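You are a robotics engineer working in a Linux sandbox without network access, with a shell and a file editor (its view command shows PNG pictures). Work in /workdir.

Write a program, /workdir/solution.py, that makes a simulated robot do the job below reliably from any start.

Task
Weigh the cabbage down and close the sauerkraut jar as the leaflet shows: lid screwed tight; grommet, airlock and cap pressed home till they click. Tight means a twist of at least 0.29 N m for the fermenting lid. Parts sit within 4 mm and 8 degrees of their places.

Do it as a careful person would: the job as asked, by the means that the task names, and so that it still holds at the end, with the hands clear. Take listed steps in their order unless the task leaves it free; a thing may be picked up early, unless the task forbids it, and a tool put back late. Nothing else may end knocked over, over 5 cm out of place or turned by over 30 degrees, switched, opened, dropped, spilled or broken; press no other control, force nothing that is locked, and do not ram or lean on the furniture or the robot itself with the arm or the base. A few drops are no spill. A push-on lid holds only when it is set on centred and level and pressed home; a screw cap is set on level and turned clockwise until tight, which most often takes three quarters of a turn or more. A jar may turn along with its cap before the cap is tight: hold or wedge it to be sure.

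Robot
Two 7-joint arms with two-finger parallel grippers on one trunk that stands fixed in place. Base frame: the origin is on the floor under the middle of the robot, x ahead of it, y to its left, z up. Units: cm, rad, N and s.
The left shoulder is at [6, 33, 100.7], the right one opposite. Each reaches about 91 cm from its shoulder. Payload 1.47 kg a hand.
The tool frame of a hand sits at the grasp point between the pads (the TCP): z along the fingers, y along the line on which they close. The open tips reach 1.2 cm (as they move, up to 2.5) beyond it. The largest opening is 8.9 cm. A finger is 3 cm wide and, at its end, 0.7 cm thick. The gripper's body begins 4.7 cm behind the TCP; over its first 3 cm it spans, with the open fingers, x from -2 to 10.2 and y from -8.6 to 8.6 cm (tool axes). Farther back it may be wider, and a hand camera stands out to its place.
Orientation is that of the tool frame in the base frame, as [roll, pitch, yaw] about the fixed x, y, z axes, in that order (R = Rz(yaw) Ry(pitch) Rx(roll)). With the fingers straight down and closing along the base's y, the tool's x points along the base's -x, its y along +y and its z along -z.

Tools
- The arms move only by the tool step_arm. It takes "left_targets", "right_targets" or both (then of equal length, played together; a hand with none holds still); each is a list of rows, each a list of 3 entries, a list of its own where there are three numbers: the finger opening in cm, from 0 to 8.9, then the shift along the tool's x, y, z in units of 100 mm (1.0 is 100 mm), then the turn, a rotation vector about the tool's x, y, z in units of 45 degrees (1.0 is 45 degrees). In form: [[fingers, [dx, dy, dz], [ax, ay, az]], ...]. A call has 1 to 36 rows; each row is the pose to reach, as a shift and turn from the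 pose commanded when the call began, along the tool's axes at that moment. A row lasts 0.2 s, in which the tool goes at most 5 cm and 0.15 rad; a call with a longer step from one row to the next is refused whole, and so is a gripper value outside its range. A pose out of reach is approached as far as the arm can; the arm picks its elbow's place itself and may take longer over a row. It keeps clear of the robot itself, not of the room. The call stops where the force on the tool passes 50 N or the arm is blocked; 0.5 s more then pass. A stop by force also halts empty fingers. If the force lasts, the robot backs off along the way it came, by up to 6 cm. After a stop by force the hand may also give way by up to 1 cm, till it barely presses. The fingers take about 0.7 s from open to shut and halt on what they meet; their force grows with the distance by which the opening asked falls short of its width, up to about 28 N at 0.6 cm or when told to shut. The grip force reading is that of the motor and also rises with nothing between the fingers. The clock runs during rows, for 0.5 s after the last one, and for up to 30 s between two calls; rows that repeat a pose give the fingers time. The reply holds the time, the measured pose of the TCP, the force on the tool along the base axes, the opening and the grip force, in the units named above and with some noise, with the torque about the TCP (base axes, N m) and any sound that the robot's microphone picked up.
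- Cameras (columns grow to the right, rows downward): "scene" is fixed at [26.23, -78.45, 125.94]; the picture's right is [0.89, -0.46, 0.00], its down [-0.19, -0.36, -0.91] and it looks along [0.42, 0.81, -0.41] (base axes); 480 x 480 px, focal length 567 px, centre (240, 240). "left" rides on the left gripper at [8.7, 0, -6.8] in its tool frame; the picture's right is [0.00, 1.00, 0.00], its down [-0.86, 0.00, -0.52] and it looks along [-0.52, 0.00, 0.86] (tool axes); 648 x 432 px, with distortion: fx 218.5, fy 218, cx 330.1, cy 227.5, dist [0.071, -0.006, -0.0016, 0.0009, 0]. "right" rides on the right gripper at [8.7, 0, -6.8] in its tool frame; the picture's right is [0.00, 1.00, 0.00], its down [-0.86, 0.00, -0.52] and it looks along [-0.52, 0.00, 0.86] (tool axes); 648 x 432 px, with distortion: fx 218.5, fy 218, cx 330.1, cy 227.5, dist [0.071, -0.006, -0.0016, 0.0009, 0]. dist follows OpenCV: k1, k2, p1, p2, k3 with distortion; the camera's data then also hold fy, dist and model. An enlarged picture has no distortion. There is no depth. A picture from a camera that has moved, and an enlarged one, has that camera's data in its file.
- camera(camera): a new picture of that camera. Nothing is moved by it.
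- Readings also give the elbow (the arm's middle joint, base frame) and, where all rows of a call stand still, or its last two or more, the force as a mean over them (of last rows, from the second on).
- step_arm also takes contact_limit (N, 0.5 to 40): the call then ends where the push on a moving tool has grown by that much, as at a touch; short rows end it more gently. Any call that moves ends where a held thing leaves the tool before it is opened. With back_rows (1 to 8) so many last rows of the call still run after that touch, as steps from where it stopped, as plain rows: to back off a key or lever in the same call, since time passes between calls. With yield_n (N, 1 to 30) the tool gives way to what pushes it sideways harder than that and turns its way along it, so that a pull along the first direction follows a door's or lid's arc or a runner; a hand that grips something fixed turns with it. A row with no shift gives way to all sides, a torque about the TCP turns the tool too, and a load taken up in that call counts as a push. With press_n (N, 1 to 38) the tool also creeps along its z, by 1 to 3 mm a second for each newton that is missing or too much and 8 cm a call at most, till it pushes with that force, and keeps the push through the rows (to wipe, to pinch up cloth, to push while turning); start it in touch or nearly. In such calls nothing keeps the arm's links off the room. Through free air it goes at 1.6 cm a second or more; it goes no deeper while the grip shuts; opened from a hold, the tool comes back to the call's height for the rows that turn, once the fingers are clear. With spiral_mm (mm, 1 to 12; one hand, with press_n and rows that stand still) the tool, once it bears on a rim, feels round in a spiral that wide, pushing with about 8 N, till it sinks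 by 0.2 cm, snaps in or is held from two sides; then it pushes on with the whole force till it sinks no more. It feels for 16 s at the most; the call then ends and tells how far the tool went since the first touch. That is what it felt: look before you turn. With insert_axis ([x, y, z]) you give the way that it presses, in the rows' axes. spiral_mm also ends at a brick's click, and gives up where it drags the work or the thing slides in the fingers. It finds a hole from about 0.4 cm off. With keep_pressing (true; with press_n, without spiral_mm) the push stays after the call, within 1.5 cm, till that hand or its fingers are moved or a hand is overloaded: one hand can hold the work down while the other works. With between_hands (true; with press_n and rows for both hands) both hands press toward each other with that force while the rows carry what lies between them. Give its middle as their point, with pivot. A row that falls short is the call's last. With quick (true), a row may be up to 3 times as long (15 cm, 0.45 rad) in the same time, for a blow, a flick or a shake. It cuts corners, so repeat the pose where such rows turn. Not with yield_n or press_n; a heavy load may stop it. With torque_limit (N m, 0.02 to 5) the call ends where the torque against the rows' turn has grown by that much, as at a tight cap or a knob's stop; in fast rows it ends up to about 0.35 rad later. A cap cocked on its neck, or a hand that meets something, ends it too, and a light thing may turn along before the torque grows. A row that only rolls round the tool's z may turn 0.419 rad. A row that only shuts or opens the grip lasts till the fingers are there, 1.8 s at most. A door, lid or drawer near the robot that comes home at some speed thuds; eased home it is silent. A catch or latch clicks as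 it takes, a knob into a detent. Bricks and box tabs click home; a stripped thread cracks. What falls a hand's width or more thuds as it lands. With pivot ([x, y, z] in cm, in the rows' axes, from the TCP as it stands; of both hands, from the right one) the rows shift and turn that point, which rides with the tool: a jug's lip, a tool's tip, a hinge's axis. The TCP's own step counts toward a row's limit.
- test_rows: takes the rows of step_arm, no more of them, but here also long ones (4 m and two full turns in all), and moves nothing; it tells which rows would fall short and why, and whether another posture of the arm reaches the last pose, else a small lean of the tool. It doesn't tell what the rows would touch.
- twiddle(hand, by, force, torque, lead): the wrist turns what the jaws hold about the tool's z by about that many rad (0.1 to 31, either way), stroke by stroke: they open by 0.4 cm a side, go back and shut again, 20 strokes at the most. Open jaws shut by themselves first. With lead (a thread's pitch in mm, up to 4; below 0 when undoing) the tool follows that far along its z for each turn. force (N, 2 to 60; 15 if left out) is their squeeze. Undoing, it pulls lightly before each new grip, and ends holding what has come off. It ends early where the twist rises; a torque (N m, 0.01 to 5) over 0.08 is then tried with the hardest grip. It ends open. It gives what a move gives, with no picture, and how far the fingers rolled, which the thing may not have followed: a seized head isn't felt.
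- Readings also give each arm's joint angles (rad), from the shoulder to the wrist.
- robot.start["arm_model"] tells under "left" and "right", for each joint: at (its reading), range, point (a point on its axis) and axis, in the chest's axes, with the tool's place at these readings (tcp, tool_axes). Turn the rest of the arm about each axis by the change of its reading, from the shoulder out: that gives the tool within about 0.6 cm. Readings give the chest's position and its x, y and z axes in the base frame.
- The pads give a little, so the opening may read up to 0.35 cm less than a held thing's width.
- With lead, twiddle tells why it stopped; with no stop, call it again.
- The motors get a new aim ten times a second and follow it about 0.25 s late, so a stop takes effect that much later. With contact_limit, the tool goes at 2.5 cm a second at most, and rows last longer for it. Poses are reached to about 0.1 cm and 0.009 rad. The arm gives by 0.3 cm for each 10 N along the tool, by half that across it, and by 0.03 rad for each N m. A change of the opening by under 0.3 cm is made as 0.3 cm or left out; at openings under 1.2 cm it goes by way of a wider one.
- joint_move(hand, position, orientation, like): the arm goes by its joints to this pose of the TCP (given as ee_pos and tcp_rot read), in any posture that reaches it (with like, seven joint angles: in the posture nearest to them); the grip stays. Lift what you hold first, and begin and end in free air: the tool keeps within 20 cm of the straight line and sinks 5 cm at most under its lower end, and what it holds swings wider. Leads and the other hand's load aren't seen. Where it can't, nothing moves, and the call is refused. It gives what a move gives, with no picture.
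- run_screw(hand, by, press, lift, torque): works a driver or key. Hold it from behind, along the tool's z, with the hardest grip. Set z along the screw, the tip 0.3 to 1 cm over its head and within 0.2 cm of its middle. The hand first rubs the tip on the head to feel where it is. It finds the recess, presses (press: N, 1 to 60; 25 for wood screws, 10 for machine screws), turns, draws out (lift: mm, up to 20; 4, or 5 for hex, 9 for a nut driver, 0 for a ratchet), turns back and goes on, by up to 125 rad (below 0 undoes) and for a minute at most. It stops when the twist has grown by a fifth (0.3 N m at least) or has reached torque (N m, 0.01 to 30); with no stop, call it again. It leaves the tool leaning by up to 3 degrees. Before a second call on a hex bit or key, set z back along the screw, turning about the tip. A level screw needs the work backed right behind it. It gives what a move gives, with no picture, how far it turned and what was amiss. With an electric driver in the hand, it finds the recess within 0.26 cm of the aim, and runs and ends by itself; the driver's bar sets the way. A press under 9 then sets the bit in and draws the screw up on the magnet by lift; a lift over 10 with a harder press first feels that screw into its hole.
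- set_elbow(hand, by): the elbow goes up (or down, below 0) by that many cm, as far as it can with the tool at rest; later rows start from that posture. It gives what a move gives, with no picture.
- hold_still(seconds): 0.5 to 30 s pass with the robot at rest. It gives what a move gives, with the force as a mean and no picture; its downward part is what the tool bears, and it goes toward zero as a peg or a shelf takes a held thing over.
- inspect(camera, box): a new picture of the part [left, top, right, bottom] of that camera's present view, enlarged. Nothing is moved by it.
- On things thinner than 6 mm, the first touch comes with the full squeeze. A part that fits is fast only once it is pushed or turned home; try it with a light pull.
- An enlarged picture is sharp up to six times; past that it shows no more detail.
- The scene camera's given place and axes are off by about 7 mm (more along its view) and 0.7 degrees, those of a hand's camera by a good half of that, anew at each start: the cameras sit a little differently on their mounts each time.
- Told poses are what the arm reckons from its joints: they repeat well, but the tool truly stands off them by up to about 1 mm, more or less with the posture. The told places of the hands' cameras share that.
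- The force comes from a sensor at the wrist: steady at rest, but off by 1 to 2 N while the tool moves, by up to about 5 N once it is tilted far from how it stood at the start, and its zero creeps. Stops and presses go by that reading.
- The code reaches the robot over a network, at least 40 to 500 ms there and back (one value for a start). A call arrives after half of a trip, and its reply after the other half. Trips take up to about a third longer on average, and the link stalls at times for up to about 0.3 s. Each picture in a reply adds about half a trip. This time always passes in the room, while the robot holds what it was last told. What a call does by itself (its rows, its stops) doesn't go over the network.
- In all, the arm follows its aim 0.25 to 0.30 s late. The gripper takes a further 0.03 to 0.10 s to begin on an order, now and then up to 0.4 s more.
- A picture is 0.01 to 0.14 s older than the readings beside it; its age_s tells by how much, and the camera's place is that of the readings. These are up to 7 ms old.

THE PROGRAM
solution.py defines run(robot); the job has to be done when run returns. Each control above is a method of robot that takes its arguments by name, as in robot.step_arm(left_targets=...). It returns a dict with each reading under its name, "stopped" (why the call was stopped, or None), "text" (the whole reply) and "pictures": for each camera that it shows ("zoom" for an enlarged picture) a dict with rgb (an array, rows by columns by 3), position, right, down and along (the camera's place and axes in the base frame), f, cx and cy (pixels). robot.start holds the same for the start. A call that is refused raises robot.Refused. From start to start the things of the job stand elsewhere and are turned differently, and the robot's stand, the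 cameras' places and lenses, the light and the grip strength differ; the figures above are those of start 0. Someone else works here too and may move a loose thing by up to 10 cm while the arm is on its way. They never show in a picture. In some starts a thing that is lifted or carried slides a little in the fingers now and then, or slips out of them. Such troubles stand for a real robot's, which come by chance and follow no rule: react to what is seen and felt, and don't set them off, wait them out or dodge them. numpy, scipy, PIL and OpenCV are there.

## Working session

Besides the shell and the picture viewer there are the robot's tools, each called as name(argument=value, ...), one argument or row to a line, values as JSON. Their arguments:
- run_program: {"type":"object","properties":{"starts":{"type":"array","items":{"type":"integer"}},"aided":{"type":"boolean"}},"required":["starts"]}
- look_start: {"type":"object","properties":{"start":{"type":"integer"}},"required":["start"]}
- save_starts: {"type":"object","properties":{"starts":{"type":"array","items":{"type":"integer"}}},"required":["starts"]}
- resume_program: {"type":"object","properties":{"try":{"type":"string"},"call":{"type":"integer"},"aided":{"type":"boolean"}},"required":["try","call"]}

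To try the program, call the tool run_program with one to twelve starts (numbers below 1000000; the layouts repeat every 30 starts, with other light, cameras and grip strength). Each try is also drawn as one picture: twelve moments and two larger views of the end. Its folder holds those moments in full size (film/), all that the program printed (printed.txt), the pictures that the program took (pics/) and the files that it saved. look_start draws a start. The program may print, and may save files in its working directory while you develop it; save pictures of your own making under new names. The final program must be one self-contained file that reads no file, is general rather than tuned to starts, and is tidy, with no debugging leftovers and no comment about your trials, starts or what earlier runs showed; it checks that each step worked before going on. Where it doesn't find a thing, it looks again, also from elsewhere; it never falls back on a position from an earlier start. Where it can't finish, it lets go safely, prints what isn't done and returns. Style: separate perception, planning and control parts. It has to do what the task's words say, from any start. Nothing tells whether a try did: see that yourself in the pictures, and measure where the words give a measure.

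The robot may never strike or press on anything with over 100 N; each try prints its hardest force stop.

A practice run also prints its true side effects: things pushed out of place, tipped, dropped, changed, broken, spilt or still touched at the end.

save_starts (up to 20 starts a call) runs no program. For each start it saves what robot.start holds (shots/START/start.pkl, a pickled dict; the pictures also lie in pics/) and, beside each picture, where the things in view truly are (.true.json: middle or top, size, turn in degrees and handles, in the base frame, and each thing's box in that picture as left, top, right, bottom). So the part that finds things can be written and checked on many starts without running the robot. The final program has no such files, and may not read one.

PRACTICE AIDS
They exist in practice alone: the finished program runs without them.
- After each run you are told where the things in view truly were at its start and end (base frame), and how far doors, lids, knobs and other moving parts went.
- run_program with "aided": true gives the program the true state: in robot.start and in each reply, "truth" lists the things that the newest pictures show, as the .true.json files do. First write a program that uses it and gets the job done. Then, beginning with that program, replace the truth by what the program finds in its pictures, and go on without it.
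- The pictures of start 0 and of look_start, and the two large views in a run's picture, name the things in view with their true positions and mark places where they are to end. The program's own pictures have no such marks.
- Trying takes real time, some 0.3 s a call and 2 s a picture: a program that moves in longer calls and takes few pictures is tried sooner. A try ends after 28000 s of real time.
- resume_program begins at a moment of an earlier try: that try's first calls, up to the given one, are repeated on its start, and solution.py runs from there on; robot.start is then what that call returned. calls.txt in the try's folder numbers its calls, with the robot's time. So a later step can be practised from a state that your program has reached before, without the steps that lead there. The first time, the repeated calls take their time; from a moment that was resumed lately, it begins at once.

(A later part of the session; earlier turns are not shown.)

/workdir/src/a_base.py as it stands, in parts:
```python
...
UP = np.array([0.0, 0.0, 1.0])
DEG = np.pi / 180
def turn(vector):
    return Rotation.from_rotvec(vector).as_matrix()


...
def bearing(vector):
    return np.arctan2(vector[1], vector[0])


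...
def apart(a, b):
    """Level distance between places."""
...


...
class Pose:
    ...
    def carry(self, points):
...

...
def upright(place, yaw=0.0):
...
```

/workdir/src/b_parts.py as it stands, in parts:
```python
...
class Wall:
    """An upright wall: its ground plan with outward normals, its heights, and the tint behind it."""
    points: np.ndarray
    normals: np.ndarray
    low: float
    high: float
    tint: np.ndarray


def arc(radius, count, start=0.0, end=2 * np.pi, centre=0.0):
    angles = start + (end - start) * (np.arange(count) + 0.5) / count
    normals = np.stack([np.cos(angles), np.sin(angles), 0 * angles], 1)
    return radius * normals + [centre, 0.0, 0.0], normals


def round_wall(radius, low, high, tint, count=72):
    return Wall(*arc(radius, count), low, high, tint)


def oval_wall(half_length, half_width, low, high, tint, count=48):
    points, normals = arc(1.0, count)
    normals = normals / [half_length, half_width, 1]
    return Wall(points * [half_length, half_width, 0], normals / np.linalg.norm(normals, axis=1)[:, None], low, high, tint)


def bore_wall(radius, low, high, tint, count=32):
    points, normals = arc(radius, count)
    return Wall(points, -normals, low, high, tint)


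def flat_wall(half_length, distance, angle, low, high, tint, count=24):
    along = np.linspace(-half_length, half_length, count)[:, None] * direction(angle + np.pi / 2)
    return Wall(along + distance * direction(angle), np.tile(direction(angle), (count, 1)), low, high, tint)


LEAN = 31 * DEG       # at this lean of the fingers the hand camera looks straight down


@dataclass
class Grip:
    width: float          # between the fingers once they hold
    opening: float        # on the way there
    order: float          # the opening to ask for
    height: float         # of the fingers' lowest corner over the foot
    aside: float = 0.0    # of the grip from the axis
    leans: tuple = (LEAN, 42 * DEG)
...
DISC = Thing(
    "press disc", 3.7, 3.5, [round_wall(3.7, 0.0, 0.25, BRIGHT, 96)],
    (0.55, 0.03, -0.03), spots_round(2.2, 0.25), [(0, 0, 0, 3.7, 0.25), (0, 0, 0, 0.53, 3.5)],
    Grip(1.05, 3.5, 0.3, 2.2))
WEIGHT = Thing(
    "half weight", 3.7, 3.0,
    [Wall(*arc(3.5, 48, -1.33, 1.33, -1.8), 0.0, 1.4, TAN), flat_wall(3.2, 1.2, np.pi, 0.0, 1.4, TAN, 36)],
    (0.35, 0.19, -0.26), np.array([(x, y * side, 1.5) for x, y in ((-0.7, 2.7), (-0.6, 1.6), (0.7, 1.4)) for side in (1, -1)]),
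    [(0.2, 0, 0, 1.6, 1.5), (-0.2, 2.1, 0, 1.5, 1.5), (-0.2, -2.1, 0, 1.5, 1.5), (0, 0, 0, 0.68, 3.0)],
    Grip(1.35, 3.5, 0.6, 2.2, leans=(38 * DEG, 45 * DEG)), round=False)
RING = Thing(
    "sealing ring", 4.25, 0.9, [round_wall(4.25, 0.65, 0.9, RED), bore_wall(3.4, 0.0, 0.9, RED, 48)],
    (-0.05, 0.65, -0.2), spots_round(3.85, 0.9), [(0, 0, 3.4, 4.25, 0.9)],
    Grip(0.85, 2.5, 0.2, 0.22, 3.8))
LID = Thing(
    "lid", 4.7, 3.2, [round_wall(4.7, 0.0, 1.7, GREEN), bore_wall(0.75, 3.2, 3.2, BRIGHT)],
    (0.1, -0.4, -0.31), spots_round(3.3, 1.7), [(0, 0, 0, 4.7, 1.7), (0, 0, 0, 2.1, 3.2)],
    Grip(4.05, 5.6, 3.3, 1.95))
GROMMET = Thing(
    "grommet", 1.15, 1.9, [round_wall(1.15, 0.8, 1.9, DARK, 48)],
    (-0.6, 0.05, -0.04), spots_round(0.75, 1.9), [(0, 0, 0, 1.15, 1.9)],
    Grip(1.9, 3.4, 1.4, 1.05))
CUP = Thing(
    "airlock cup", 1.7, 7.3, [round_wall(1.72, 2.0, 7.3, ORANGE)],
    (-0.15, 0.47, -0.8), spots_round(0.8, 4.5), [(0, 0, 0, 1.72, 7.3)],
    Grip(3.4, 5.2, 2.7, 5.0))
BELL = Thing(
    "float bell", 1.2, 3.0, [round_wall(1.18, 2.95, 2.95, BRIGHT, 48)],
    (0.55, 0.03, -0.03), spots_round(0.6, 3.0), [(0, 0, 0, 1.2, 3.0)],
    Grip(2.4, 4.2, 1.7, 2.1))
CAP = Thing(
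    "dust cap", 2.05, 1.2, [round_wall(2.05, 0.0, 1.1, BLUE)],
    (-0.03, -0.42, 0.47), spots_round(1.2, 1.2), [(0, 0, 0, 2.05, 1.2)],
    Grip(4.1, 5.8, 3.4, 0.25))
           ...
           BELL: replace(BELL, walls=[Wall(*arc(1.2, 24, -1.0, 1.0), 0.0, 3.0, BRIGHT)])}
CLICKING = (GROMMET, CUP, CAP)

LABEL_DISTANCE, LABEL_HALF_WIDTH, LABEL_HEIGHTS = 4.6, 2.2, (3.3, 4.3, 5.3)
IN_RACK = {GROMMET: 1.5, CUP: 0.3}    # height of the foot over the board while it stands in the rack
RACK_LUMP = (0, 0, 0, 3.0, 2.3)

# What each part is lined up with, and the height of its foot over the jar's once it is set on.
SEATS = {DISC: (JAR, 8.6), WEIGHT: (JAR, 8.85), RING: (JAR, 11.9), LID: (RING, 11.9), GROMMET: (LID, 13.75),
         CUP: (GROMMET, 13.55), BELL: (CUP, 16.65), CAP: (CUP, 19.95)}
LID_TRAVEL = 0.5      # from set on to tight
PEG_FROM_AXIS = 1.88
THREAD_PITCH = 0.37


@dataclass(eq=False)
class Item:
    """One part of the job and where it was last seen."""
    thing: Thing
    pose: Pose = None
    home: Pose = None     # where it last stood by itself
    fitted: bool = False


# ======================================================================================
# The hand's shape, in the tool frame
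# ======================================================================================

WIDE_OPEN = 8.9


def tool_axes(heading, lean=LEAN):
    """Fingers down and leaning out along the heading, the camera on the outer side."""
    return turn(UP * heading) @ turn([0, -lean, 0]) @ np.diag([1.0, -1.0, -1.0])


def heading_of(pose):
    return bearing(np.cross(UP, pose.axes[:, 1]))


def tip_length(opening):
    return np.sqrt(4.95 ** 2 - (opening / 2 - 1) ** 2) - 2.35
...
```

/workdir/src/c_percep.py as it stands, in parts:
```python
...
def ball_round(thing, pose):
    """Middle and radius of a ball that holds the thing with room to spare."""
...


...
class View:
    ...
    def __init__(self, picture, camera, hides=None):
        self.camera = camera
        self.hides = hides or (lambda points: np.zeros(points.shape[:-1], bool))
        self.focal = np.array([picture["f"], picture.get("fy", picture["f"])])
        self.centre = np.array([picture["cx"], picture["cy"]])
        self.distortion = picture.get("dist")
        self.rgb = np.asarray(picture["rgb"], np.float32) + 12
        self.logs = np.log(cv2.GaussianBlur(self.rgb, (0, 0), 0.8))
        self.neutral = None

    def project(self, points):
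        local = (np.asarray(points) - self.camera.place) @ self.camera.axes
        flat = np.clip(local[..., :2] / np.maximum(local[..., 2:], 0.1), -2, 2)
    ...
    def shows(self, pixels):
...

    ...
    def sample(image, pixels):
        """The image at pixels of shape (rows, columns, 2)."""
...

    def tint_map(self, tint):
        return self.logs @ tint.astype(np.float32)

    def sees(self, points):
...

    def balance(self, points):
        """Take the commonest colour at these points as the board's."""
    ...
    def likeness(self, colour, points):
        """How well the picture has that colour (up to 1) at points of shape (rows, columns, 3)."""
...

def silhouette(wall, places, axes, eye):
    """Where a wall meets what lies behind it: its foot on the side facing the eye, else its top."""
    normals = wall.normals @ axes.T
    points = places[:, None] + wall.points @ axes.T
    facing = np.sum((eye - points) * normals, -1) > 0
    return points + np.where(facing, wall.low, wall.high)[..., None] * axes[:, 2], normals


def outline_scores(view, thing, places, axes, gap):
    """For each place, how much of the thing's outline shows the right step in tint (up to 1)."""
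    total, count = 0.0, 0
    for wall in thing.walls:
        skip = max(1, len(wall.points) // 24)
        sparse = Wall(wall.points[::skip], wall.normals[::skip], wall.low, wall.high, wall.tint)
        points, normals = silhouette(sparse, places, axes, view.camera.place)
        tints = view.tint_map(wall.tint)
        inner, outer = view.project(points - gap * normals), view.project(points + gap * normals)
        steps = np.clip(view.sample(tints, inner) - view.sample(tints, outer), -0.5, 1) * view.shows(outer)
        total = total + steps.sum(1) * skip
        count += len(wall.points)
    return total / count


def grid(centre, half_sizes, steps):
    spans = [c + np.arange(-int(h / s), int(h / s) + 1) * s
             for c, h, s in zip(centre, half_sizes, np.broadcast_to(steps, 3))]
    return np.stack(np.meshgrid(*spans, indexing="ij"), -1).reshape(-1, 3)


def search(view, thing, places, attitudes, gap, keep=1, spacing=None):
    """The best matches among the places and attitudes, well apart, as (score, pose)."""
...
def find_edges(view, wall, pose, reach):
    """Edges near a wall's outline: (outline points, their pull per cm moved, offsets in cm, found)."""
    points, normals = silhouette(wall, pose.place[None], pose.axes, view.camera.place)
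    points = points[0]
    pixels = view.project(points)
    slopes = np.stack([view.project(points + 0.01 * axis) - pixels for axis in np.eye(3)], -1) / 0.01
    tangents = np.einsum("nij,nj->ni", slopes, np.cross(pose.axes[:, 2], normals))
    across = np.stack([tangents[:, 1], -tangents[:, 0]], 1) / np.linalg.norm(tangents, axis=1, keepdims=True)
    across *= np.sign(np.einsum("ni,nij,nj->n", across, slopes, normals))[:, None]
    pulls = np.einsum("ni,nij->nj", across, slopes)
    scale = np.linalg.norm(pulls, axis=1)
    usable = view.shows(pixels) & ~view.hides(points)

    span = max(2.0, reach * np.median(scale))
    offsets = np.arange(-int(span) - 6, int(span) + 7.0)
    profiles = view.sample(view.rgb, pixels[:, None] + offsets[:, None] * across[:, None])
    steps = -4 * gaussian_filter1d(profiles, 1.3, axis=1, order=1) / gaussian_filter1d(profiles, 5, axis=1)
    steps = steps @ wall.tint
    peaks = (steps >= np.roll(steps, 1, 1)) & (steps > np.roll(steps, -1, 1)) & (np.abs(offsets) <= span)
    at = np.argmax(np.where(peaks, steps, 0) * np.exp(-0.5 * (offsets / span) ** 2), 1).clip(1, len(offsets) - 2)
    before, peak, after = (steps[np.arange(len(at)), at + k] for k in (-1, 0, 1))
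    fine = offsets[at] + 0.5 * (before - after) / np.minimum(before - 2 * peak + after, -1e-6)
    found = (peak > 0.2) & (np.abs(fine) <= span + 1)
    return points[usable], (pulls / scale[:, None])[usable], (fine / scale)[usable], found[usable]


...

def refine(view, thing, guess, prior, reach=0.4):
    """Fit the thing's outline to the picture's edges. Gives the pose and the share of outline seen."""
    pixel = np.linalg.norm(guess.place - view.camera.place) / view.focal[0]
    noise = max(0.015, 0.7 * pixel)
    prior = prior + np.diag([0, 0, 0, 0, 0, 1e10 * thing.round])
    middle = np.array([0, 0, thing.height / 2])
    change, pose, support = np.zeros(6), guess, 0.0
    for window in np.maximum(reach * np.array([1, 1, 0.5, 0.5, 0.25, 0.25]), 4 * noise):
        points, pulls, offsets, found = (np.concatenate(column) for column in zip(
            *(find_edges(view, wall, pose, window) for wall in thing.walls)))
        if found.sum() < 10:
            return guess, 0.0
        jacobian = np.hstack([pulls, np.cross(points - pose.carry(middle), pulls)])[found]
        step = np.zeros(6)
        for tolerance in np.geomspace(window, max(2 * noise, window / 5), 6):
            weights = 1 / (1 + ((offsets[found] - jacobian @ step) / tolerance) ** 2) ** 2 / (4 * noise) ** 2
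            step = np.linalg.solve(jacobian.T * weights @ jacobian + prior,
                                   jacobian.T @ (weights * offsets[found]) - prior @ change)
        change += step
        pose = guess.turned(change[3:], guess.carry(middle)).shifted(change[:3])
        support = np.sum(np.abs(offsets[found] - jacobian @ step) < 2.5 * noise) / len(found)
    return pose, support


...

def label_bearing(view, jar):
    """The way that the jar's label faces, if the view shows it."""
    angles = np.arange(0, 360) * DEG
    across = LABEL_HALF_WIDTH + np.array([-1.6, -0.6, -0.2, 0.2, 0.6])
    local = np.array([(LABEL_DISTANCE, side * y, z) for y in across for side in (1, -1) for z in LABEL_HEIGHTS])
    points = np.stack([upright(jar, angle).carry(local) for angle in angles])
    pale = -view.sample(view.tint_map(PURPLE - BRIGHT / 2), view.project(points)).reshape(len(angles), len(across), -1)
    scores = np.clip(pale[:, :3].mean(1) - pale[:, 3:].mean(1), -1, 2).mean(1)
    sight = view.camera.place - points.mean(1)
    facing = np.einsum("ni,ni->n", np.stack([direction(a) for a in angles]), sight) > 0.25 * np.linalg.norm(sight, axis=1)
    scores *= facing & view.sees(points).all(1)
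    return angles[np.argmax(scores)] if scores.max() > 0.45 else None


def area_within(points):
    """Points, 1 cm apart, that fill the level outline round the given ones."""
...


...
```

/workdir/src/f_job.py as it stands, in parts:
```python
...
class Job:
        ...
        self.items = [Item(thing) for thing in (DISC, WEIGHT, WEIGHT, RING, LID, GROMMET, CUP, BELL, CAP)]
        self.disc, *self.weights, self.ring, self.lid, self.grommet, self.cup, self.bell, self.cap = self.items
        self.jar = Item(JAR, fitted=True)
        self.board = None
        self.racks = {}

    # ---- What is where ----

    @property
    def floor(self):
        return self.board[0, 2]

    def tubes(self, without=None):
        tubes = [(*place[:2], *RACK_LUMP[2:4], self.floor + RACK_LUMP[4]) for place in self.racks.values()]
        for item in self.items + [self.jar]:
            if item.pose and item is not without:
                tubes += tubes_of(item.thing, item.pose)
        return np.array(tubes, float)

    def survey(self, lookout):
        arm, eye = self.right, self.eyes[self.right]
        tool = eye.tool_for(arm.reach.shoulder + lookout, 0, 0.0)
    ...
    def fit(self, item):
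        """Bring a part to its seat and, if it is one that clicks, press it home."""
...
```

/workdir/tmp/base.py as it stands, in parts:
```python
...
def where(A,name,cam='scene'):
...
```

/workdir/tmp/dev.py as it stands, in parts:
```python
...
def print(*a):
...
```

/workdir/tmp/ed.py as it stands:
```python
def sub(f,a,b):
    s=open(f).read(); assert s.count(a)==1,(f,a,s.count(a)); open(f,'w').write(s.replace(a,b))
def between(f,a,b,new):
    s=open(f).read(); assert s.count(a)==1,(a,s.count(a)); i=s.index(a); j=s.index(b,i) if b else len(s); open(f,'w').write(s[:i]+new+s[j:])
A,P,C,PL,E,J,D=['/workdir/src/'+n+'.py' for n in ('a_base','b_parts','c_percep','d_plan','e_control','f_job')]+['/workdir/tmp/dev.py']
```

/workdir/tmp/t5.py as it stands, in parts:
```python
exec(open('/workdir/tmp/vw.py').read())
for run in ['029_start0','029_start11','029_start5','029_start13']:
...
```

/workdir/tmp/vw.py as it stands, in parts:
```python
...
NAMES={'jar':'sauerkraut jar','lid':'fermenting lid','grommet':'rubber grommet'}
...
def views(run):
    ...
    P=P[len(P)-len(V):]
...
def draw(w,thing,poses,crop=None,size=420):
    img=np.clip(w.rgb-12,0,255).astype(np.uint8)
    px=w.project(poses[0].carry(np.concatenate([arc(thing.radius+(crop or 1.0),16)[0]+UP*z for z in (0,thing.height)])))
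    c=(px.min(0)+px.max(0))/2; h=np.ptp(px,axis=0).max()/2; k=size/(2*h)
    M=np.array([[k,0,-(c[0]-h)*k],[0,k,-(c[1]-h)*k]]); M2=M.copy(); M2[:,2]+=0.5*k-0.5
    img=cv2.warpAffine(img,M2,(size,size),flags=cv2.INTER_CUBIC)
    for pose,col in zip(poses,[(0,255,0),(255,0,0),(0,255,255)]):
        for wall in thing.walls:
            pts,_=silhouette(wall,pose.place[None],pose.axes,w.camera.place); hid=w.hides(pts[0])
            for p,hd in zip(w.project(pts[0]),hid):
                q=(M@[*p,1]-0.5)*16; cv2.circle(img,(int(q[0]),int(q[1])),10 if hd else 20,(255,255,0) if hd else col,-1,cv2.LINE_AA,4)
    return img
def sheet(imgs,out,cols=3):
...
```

View /workdir/tmp/o.png

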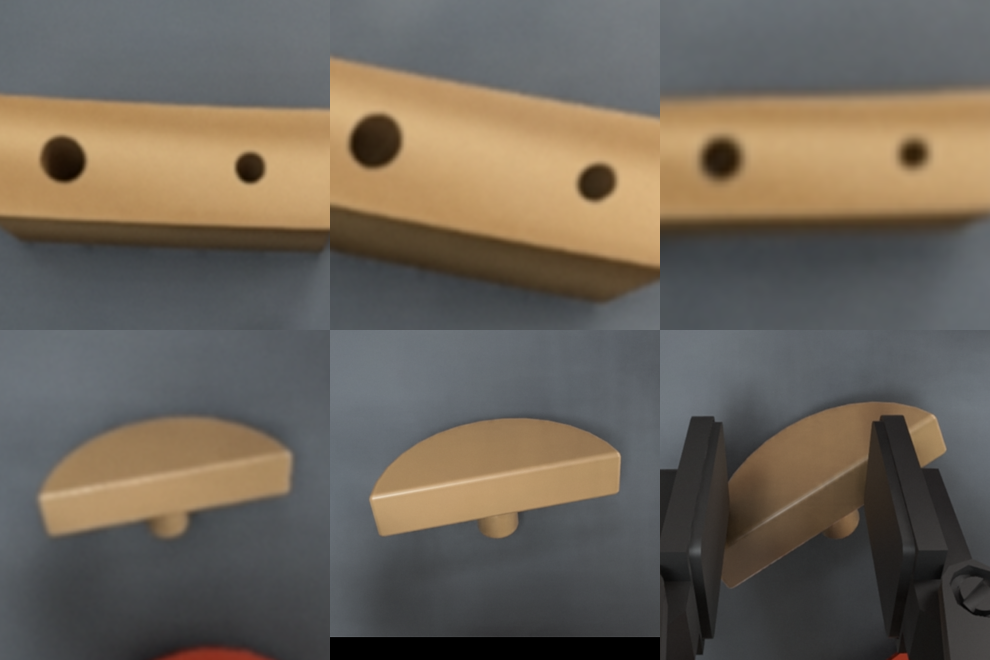

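```bash
cd /workdir && cp -r src tmp/src_before_tip && python3 - <<'EOF'
exec(open('/workdir/tmp/ed.py').read())
sub(A,'''    @property
    def tilt(self):''','''    @property
    def up(self):
        return self.axes[:, 2]

    @property
    def tilt(self):''')
sub(P,'''    high: float
    tint: np.ndarray

''','''    high: float
    tint: np.ndarray

    def outline(self, places, axes, eye, count=None):
        """Where it meets what lies behind it (its foot if facing the eye, else its top): points, normals, tangents."""
        skip = max(1, len(self.points) // count) if count else 1
        normals = self.normals[::skip] @ axes.T
        points = places[:, None] + self.points[::skip] @ axes.T
        facing = np.sum((eye - points) * normals, -1) > 0
        return points + np.where(facing, self.low, self.high)[..., None] * axes[:, 2], normals, np.cross(axes[:, 2], normals)


@dataclass
class Solid:
    """A shape of convex pieces, which has an outline however it lies."""
    pieces: list
    tint: np.ndarray

    @property
    def points(self):
        return np.concatenate(self.pieces)

    def outline(self, places, axes, eye, count=None):
        sight = places.mean(0) - eye
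        across = np.linalg.svd(sight[None])[2][1:]

        def flat(points):
            return np.float32((points + sight) @ across.T / ((points + sight) @ sight)[:, None] * (sight @ sight))

        pieces = [piece @ axes.T for piece in self.pieces]
        loops = [piece[cv2.convexHull(flat(piece), returnPoints=False)[:, 0]] for piece in pieces]
        lengths = [np.cumsum(np.linalg.norm(flat(loop) - np.roll(flat(loop), 1, 0), axis=1)) for loop in loops]
        spacing, parts = max(length[-1] for length in lengths) / (count or 72), []
        for loop, length in zip(loops, lengths):
            before, points, after = (
                np.stack([np.interp(np.arange(0, length[-1], spacing) + step, length, values, period=length[-1])
                          for values in loop.T], 1) for step in (-0.05, 0, 0.05))
            normals = np.cross(after - before, points + sight)
            normals *= (np.sign(np.sum(normals * (points - loop.mean(0)), 1)) / np.linalg.norm(normals, axis=1))[:, None]
            others = [flat(other) for other in loops if other is not loop]
            bare = [all(cv2.pointPolygonTest(other, point, True) < -0.05 for other in others) for point in flat(points).tolist()]
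            parts.append(np.stack([points, normals, after - before])[:, bare])
        points, normals, tangents = np.concatenate(parts, 1)
        return places[:, None] + points, normals, tangents

''')
sub(P,'''CLICKING = (GROMMET, CUP, CAP)
''','''CLICKING = (GROMMET, CUP, CAP)
HOLLOW = (BELL, CAP)      # their outline is the same either way up, but they are open below


def prism(plan, low, high):
    return np.concatenate([plan + UP * low, plan + UP * high])


def drum(radius, low, high):
    return prism(arc(radius, 36)[0], low, high)


@dataclass
class Tumbled:
    """What is needed to stand a thing up again after a fall."""
    shape: Thing          # the thing with an outline for any attitude
    rests: tuple          # the tilts about its y axis at which it stays lying
    steady: float         # from this tilt it still drops back on its foot
    handles: list         # where the fingers can take it: the middle of the grip, and its width

    def lying(self, tilt, yaw):
        """Its pose with the middle over the origin and the lowest point at height 0."""
        axes = turn(UP * yaw) @ turn([0, tilt, 0])
        lowest = (self.shape.walls[0].points @ axes[2]).min()
        return Pose(-axes[:, 2] * [1, 1, 0] * self.shape.height / 2 - UP * lowest, axes)


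def tumbled(thing, pieces, rests, steady, *handles):
    spots = thing.spots + 0.5 * UP * (pieces[0][:, 2].mean() - thing.spots[0, 2])
    shape = replace(thing, walls=[Solid(pieces, thing.walls[0].tint)], spots=spots, round=False)
    return thing, Tumbled(shape, tuple(np.array(rests) * DEG), steady * DEG, [(np.array(h[:3]), h[3]) for h in handles])


TUMBLED = dict([
    tumbled(DISC, [drum(3.7, 0, 0.25), drum(0.53, 0.25, 3.5)], [0, 136], 45, (0, 0, 2.3, 1.05), (0, 0, 0.12, 7.4)),
    tumbled(WEIGHT, [prism(arc(3.5, 36, -1.437, 1.437, -1.8)[0], 0, 1.5), drum(0.68, 1.5, 3.0)], [0, 90, 126, -90], 30,
            (0, 0, 2.3, 1.35), (-1.1, 0, 0.75, 6.9)),
    tumbled(RING, [drum(4.25, 0.65, 0.9), drum(3.8, 0, 0.65)], [0, 180], 65, (0, 3.6, 0.35, 0.55)),
    tumbled(LID, [drum(4.7, 0, 1.7), drum(2.1, 1.7, 3.2)], [0, 180], 60, (0, 4.5, 0.4, 0.5)),
    tumbled(GROMMET, [drum(1.12, 0.9, 1.9), drum(0.6, 0, 0.9)], [0, 90, 180], 0, (0, 0, 1.4, 1.9)),
    tumbled(CUP, [drum(1.72, 2.0, 7.3), drum(0.38, 0, 2.0)], [0, 90, 180], 0, (0, 0, 5.0, 3.4), (0, 0, 6.3, 3.4)),
    tumbled(BELL, [drum(1.2, 0, 3.0)], [0, 90, 180], 0, (0, 0, 1.5, 2.4)),
    tumbled(CAP, [drum(2.05, 0, 1.2)], [0, 90, 180], 35, (0, 0, 0.6, 4.1))])
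''')
between(C,'def silhouette(wall','def grid(','''def outline_scores(view, thing, places, axes, gap):
    """For each place, how much of the thing's outline shows the right step in tint (up to 1)."""
    total, count = 0.0, 0
    for wall in thing.walls:
        points, normals, _ = wall.outline(places, axes, view.camera.place, 24)
        tints = view.tint_map(wall.tint)
        inner, outer = view.project(points - gap * normals), view.project(points + gap * normals)
        steps = np.clip(view.sample(tints, inner) - view.sample(tints, outer), -0.5, 1) * view.shows(outer)
        total = total + steps.mean(1) * len(wall.points)
        count += len(wall.points)
    return total / count


''')
sub(C,'''    points, normals = silhouette(wall, pose.place[None], pose.axes, view.camera.place)
    points = points[0]
''','''    (points,), normals, tangents = wall.outline(pose.place[None], pose.axes, view.camera.place)
''')
sub(C,'np.einsum("nij,nj->ni", slopes, np.cross(pose.axes[:, 2], normals))','np.einsum("nij,nj->ni", slopes, tangents)')
sub(C,'''        self.neutral = None

''','''        self.neutral = None
        self.tint_maps = {}

''')
sub(C,'''        return self.logs @ tint.astype(np.float32)
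''','''        if tuple(tint) not in self.tint_maps:
            self.tint_maps[tuple(tint)] = self.logs @ tint.astype(np.float32)
        return self.tint_maps[tuple(tint)]
''')
sub(C,'''def refine(view, thing, guess, prior, reach=0.4):
    """Fit the thing's outline to the picture's edges. Gives the pose and the share of outline seen."""''','''def refine(view, thing, guess, prior, reach=0.4, others=()):
    """Fit the thing's outline to the edges in one view or more. Gives the pose and the share of outline seen."""''')
sub(C,'''            *(find_edges(view, wall, pose, window) for wall in thing.walls)))''','''            *(find_edges(each, wall, pose, window) for each in (view, *others) for wall in thing.walls)))''')
sub(C,'''def label_bearing(''','''def lying_matches(view, thing, places, gap):
    """For each way that the thing can lie, its best match over the places, as (score, pose)."""
    tumble, best = TUMBLED[thing], []
    for tilt in tumble.rests:
        yaws = [0.0] if thing.round and abs(np.sin(tilt)) < 0.1 else np.arange(0, 360, 15) * DEG
        lies = [tumble.lying(tilt, yaw) for yaw in yaws]
        matches = [match for lie in lies for match in search(view, tumble.shape, places + lie.place, [lie.axes], gap)]
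        best += sorted(matches, key=lambda match: -match[0])[:1]
    return best


def discover_lying(view, thing, places):
    """Roughly the thing's pose if it lies, in whatever way, at one of the places."""
    core, surround = (view.likeness(thing.colour, places[:, None] + arc(radius, 12)[0] + UP * 0.8).mean(1)
                      for radius in (3.8 if thing is RING else 0.4, ball_round(thing, upright(UP))[1]))
    contrast, matches = (core - surround) * view.sees(places), []
    while len(matches) < 4 * len(TUMBLED[thing].rests) and contrast.max() > 0.3:
        peak = places[np.argmax(contrast)]
        matches += lying_matches(view, thing, grid(peak, (2.5, 2.5, 0), 0.35), 0.35) or [(0.0, None)]
        contrast[apart(places, peak) < 4] = 0
    score, pose = max(matches + [(0.0, None)], key=lambda match: match[0])
    return pose if score > 0.4 else None


def openness(views, thing, pose):
    """Over 0 if the shading in the ends shows the thing's top to be open and its foot to be closed."""
    evidence = 0.0
    for view, (height, side) in product(views, ((0.0, -1), (thing.height, 1))):
        end = pose.carry(np.concatenate([arc(share * thing.radius, 24)[0] for share in (0.3, 0.6, 0.75, 0.88)]) + UP * height)
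        sight = view.camera.place - end.mean(0)
        facing = side * sight @ pose.up / np.linalg.norm(sight)
        if facing > 0.3 and view.sees(end).all():
            shades = view.sample(view.logs, view.project(end[None]))[0].mean(1)
            evidence += side * np.clip(np.ptp(np.quantile(shades, [0.05, 0.95])) - 0.25, -0.25, 0.25)
    return evidence


def study(views, thing, near):
    """The pose of a thing that lies in any way near a place, from views from above and from the sides."""
    shape, fits = TUMBLED[thing].shape, []
    loose = np.diag(np.array([2.0, 2.0, 1.0, 0.3, 0.3, 0.5]) ** -2.0)
    for _, guess in lying_matches(views[0], thing, grid(near, (2.5, 2.5, 0), 0.25), 0.3):
        sight = views[0].camera.place - guess.place
        places = guess.place + np.arange(-1.2, 2.5, 0.3)[:, None] * sight / sight[2]
        scores = sum(outline_scores(view, shape, places, guess.axes, 0.3) for view in views)
        pose, support = refine(views[0], shape, Pose(places[np.argmax(scores)], guess.axes), loose, 0.6, views[1:])
        pose, support = refine(views[0], shape, pose, loose, 0.3, views[1:])
        raised = pose.carry(shape.walls[0].points)[:, 2].min() - near[2]
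        fits.append((support - 0.15 * min(abs(raised), 1.2), pose))
    score, pose = max(fits, key=lambda fit: fit[0])
    if thing in HOLLOW and openness(views, thing, pose) > 0:
        pose = pose @ Pose(UP * thing.height, turn([0, np.pi, 0]))
    return pose, score


def label_bearing(''')
sub('/workdir/tmp/vw.py',"pts,_=silhouette(wall,pose.place[None],pose.axes,w.camera.place)","pts=wall.outline(pose.place[None],pose.axes,w.camera.place)[0]")
EOF
cat > tmp/t20.py <<'EOF'
exec(open('/workdir/tmp/vw.py').read())
import time
V=views('042_start18'); W=views('040_start18'); ims=[]
board=area_within(np.array([[56,-35,74.92],[90,-35,74.92],[90,17,74.92],[56,17,74.92]]))
for thing,S,wide,ns in ((BELL,V,17,(19,21,23)),(GROMMET,V,40,(42,44,46)),(CUP,V,61,(63,65,67)),(LID,V,106,(110,112,114)),(RING,V,131,(135,137,139)),(DISC,V,156,(160,162,164)),(WEIGHT,W,109,(110,132))):
    w=view(S[wide]); w.balance(board); t=time.time()
    p=discover_lying(w,thing,grid(board.mean(0),(26,38,0),0.5)); t1=time.time()
    if p is None: print(thing.name,'NOT DISCOVERED'); continue
    mid=p.carry(UP*thing.height/2); vs=[view(S[n]) for n in ns]
    q,s=study(vs,thing,np.array([*mid[:2],74.92]))
    tr=min([t for t in S[ns[0]]['truth'] if t['name']==NAMES.get(thing.name,thing.name)],key=lambda t:apart(np.array(t['centre']),mid))
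    print(f'{thing.name:13s} wide {mid} {p.tilt/DEG:.0f} ({t1-t:.1f}s) | {q.carry(UP*thing.height/2)} tilt {q.tilt/DEG:.1f} az {bearing(q.up)/DEG:.0f} s {s:.2f} open {openness(vs,thing,q):.2f} ({time.time()-t1:.1f}s) | true',tr['centre'],tr['tilt'])
    sh=replace(TUMBLED[thing].shape,radius=max(thing.radius,1.5))
    ims+=[draw(v,sh,[q],crop=.3,size=300) for v in vs[:2]]
sheet(ims,'/workdir/tmp/o.png',4)
EOF
python3 tmp/t20.py
```

```text
float bell    wide [ 69.35 -11.35  76.12] 90 (0.2s) | [ 69.33 -11.54  76.08] tilt 90.8 az -96 s 0.75 open -0.25 (0.3s) | true [69.3, -11.7, 76.2] 89
grommet       wide [67.5   1.15 75.87] 180 (0.3s) | [67.54  1.35 75.98] tilt 92.1 az -118 s 0.63 open 0.25 (0.3s) | true [67.6, 1.2, 76.1] 90
airlock cup   wide [76.5   6.1  76.63] 90 (0.3s) | [76.46  6.14 76.58] tilt 89.8 az 26 s 0.60 open -0.25 (0.4s) | true [76.5, 6.0, 76.7] 90
lid           wide [ 61.15 -28.1   76.52] 180 (0.1s) | [ 61.   -28.15  76.52] tilt 179.0 az 21 s 0.96 open -0.50 (0.2s) | true [61.0, -28.3, 76.6] 180
sealing ring  wide [66.   -3.5  75.37] 0 (0.1s) | [65.9  -3.48 75.36] tilt 0.6 az -176 s 0.96 open 0.50 (0.2s) | true [66.0, -3.6, 75.4] 0
press disc    wide [66.05  6.   76.67] 0 (0.3s) | [66.16  6.24 76.69] tilt 1.3 az -5 s 0.99 open 0.50 (0.3s) | true [66.2, 6.1, 76.7] 0
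half weight   wide [70.35 -2.35 76.35] 126 (0.6s) | [70.07 -2.23 76.33] tilt 121.8 az -149 s 0.62 open -0.25 (0.6s) | true [70.2, -2.2, 76.2] 126
```

View /workdir/tmp/o.png

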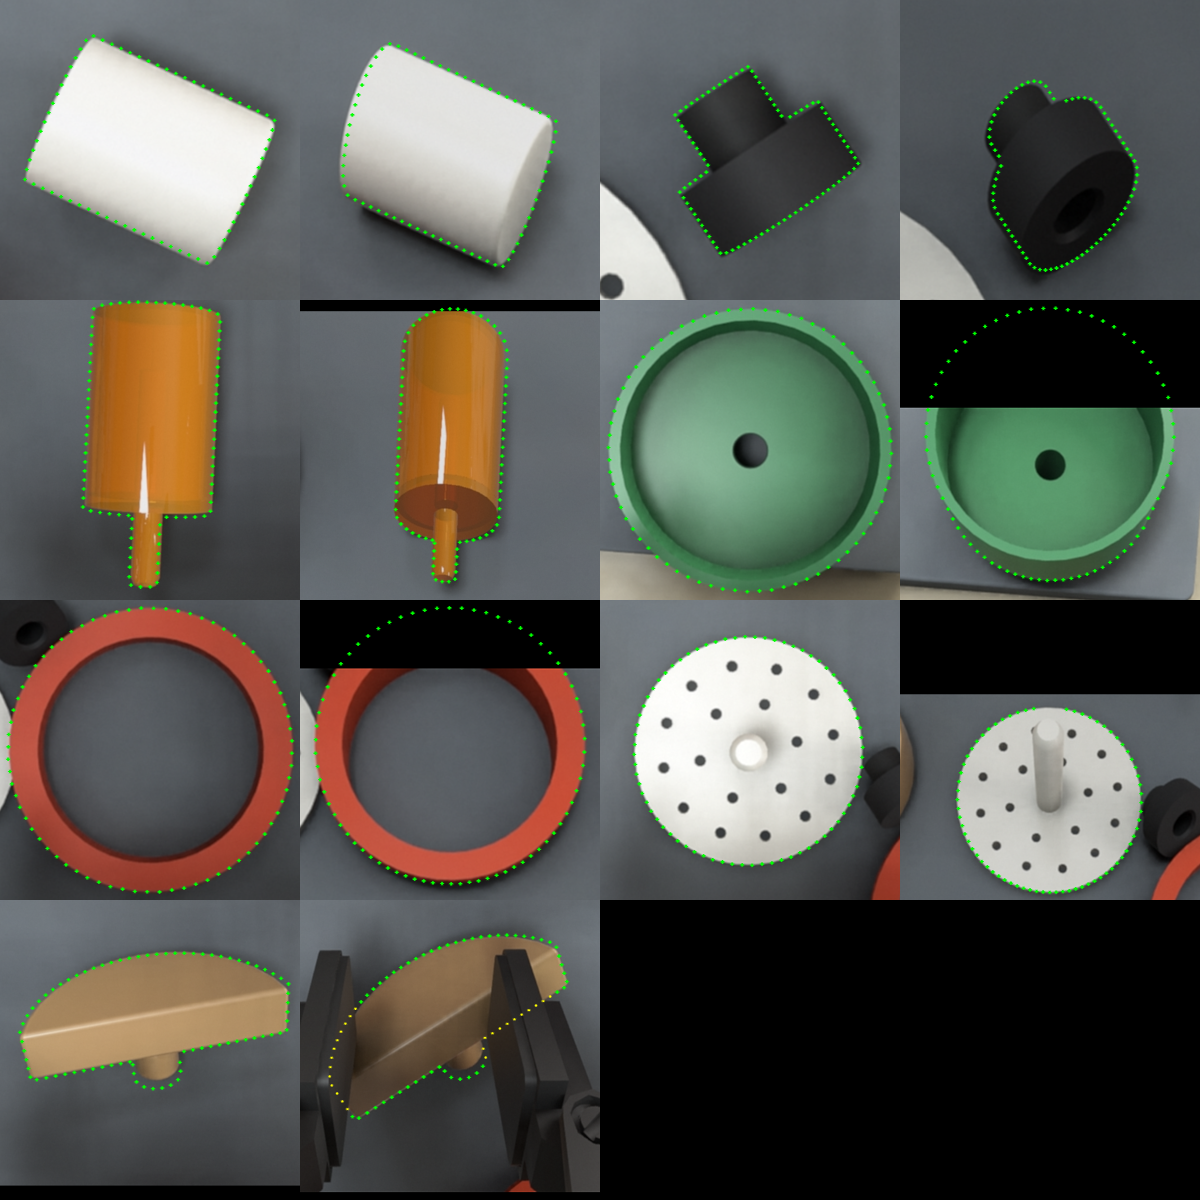

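```bash
cd /workdir && cat > tmp/t21.py <<'EOF'
exec(open('/workdir/tmp/vw.py').read())
V=views('042_start18'); W=views('040_start18')
def tr(thing,S,ns,mid,mk,P):
    vs=[view(S[n]) for n in ns]
    out=[]
    for p in P:
        TUMBLED[thing].shape.walls[0].pieces=mk(*p)
        q,s=study(vs,thing,np.array([*mid,74.92])); out.append((round(s,2),p,round(q.tilt/DEG)))
    print(thing.name,sorted(out)[::-1][:4])
tr(WEIGHT,W,(110,132),(70.1,-2.2),lambda r,h,a:[prism(arc(3.5,36,-a,a,-1.8)[0],0,h),drum(r,h,3.0)],list(product((.5,.58,.66),(1.35,1.42,1.5),(1.41,1.437,1.46))))
tr(CUP,V,(63,65,67),(76.5,6),lambda r,h,s:[drum(r,h,7.3),drum(s,0,h)],list(product((1.62,1.66,1.7),(1.9,2.0,2.1),(.34,.38))))
tr(GROMMET,V,(42,44,46),(67.6,1.2),lambda r,h,s:[drum(r,h,1.9),drum(s,0,h)],list(product((1.05,1.1,1.15),(.8,.9,1.0),(.55,.6,.65))))
EOF
python3 tmp/t21.py
```

```text
half weight [(np.float64(0.84), (0.5, 1.35, 1.41), 128), (np.float64(0.83), (0.66, 1.35, 1.41), 128), (np.float64(0.82), (0.66, 1.42, 1.41), 127), (np.float64(0.82), (0.58, 1.42, 1.41), 127)]
airlock cup [(np.float64(0.77), (1.66, 2.0, 0.38), 89), (np.float64(0.76), (1.7, 2.1, 0.38), 90), (np.float64(0.74), (1.66, 2.1, 0.38), 90), (np.float64(0.74), (1.66, 2.0, 0.34), 89)]
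grommet [(np.float64(0.68), (1.15, 0.9, 0.6), 92), (np.float64(0.65), (1.15, 0.8, 0.65), 93), (np.float64(0.6), (1.15, 1.0, 0.65), 94), (np.float64(0.6), (1.15, 0.8, 0.6), 93)]
```

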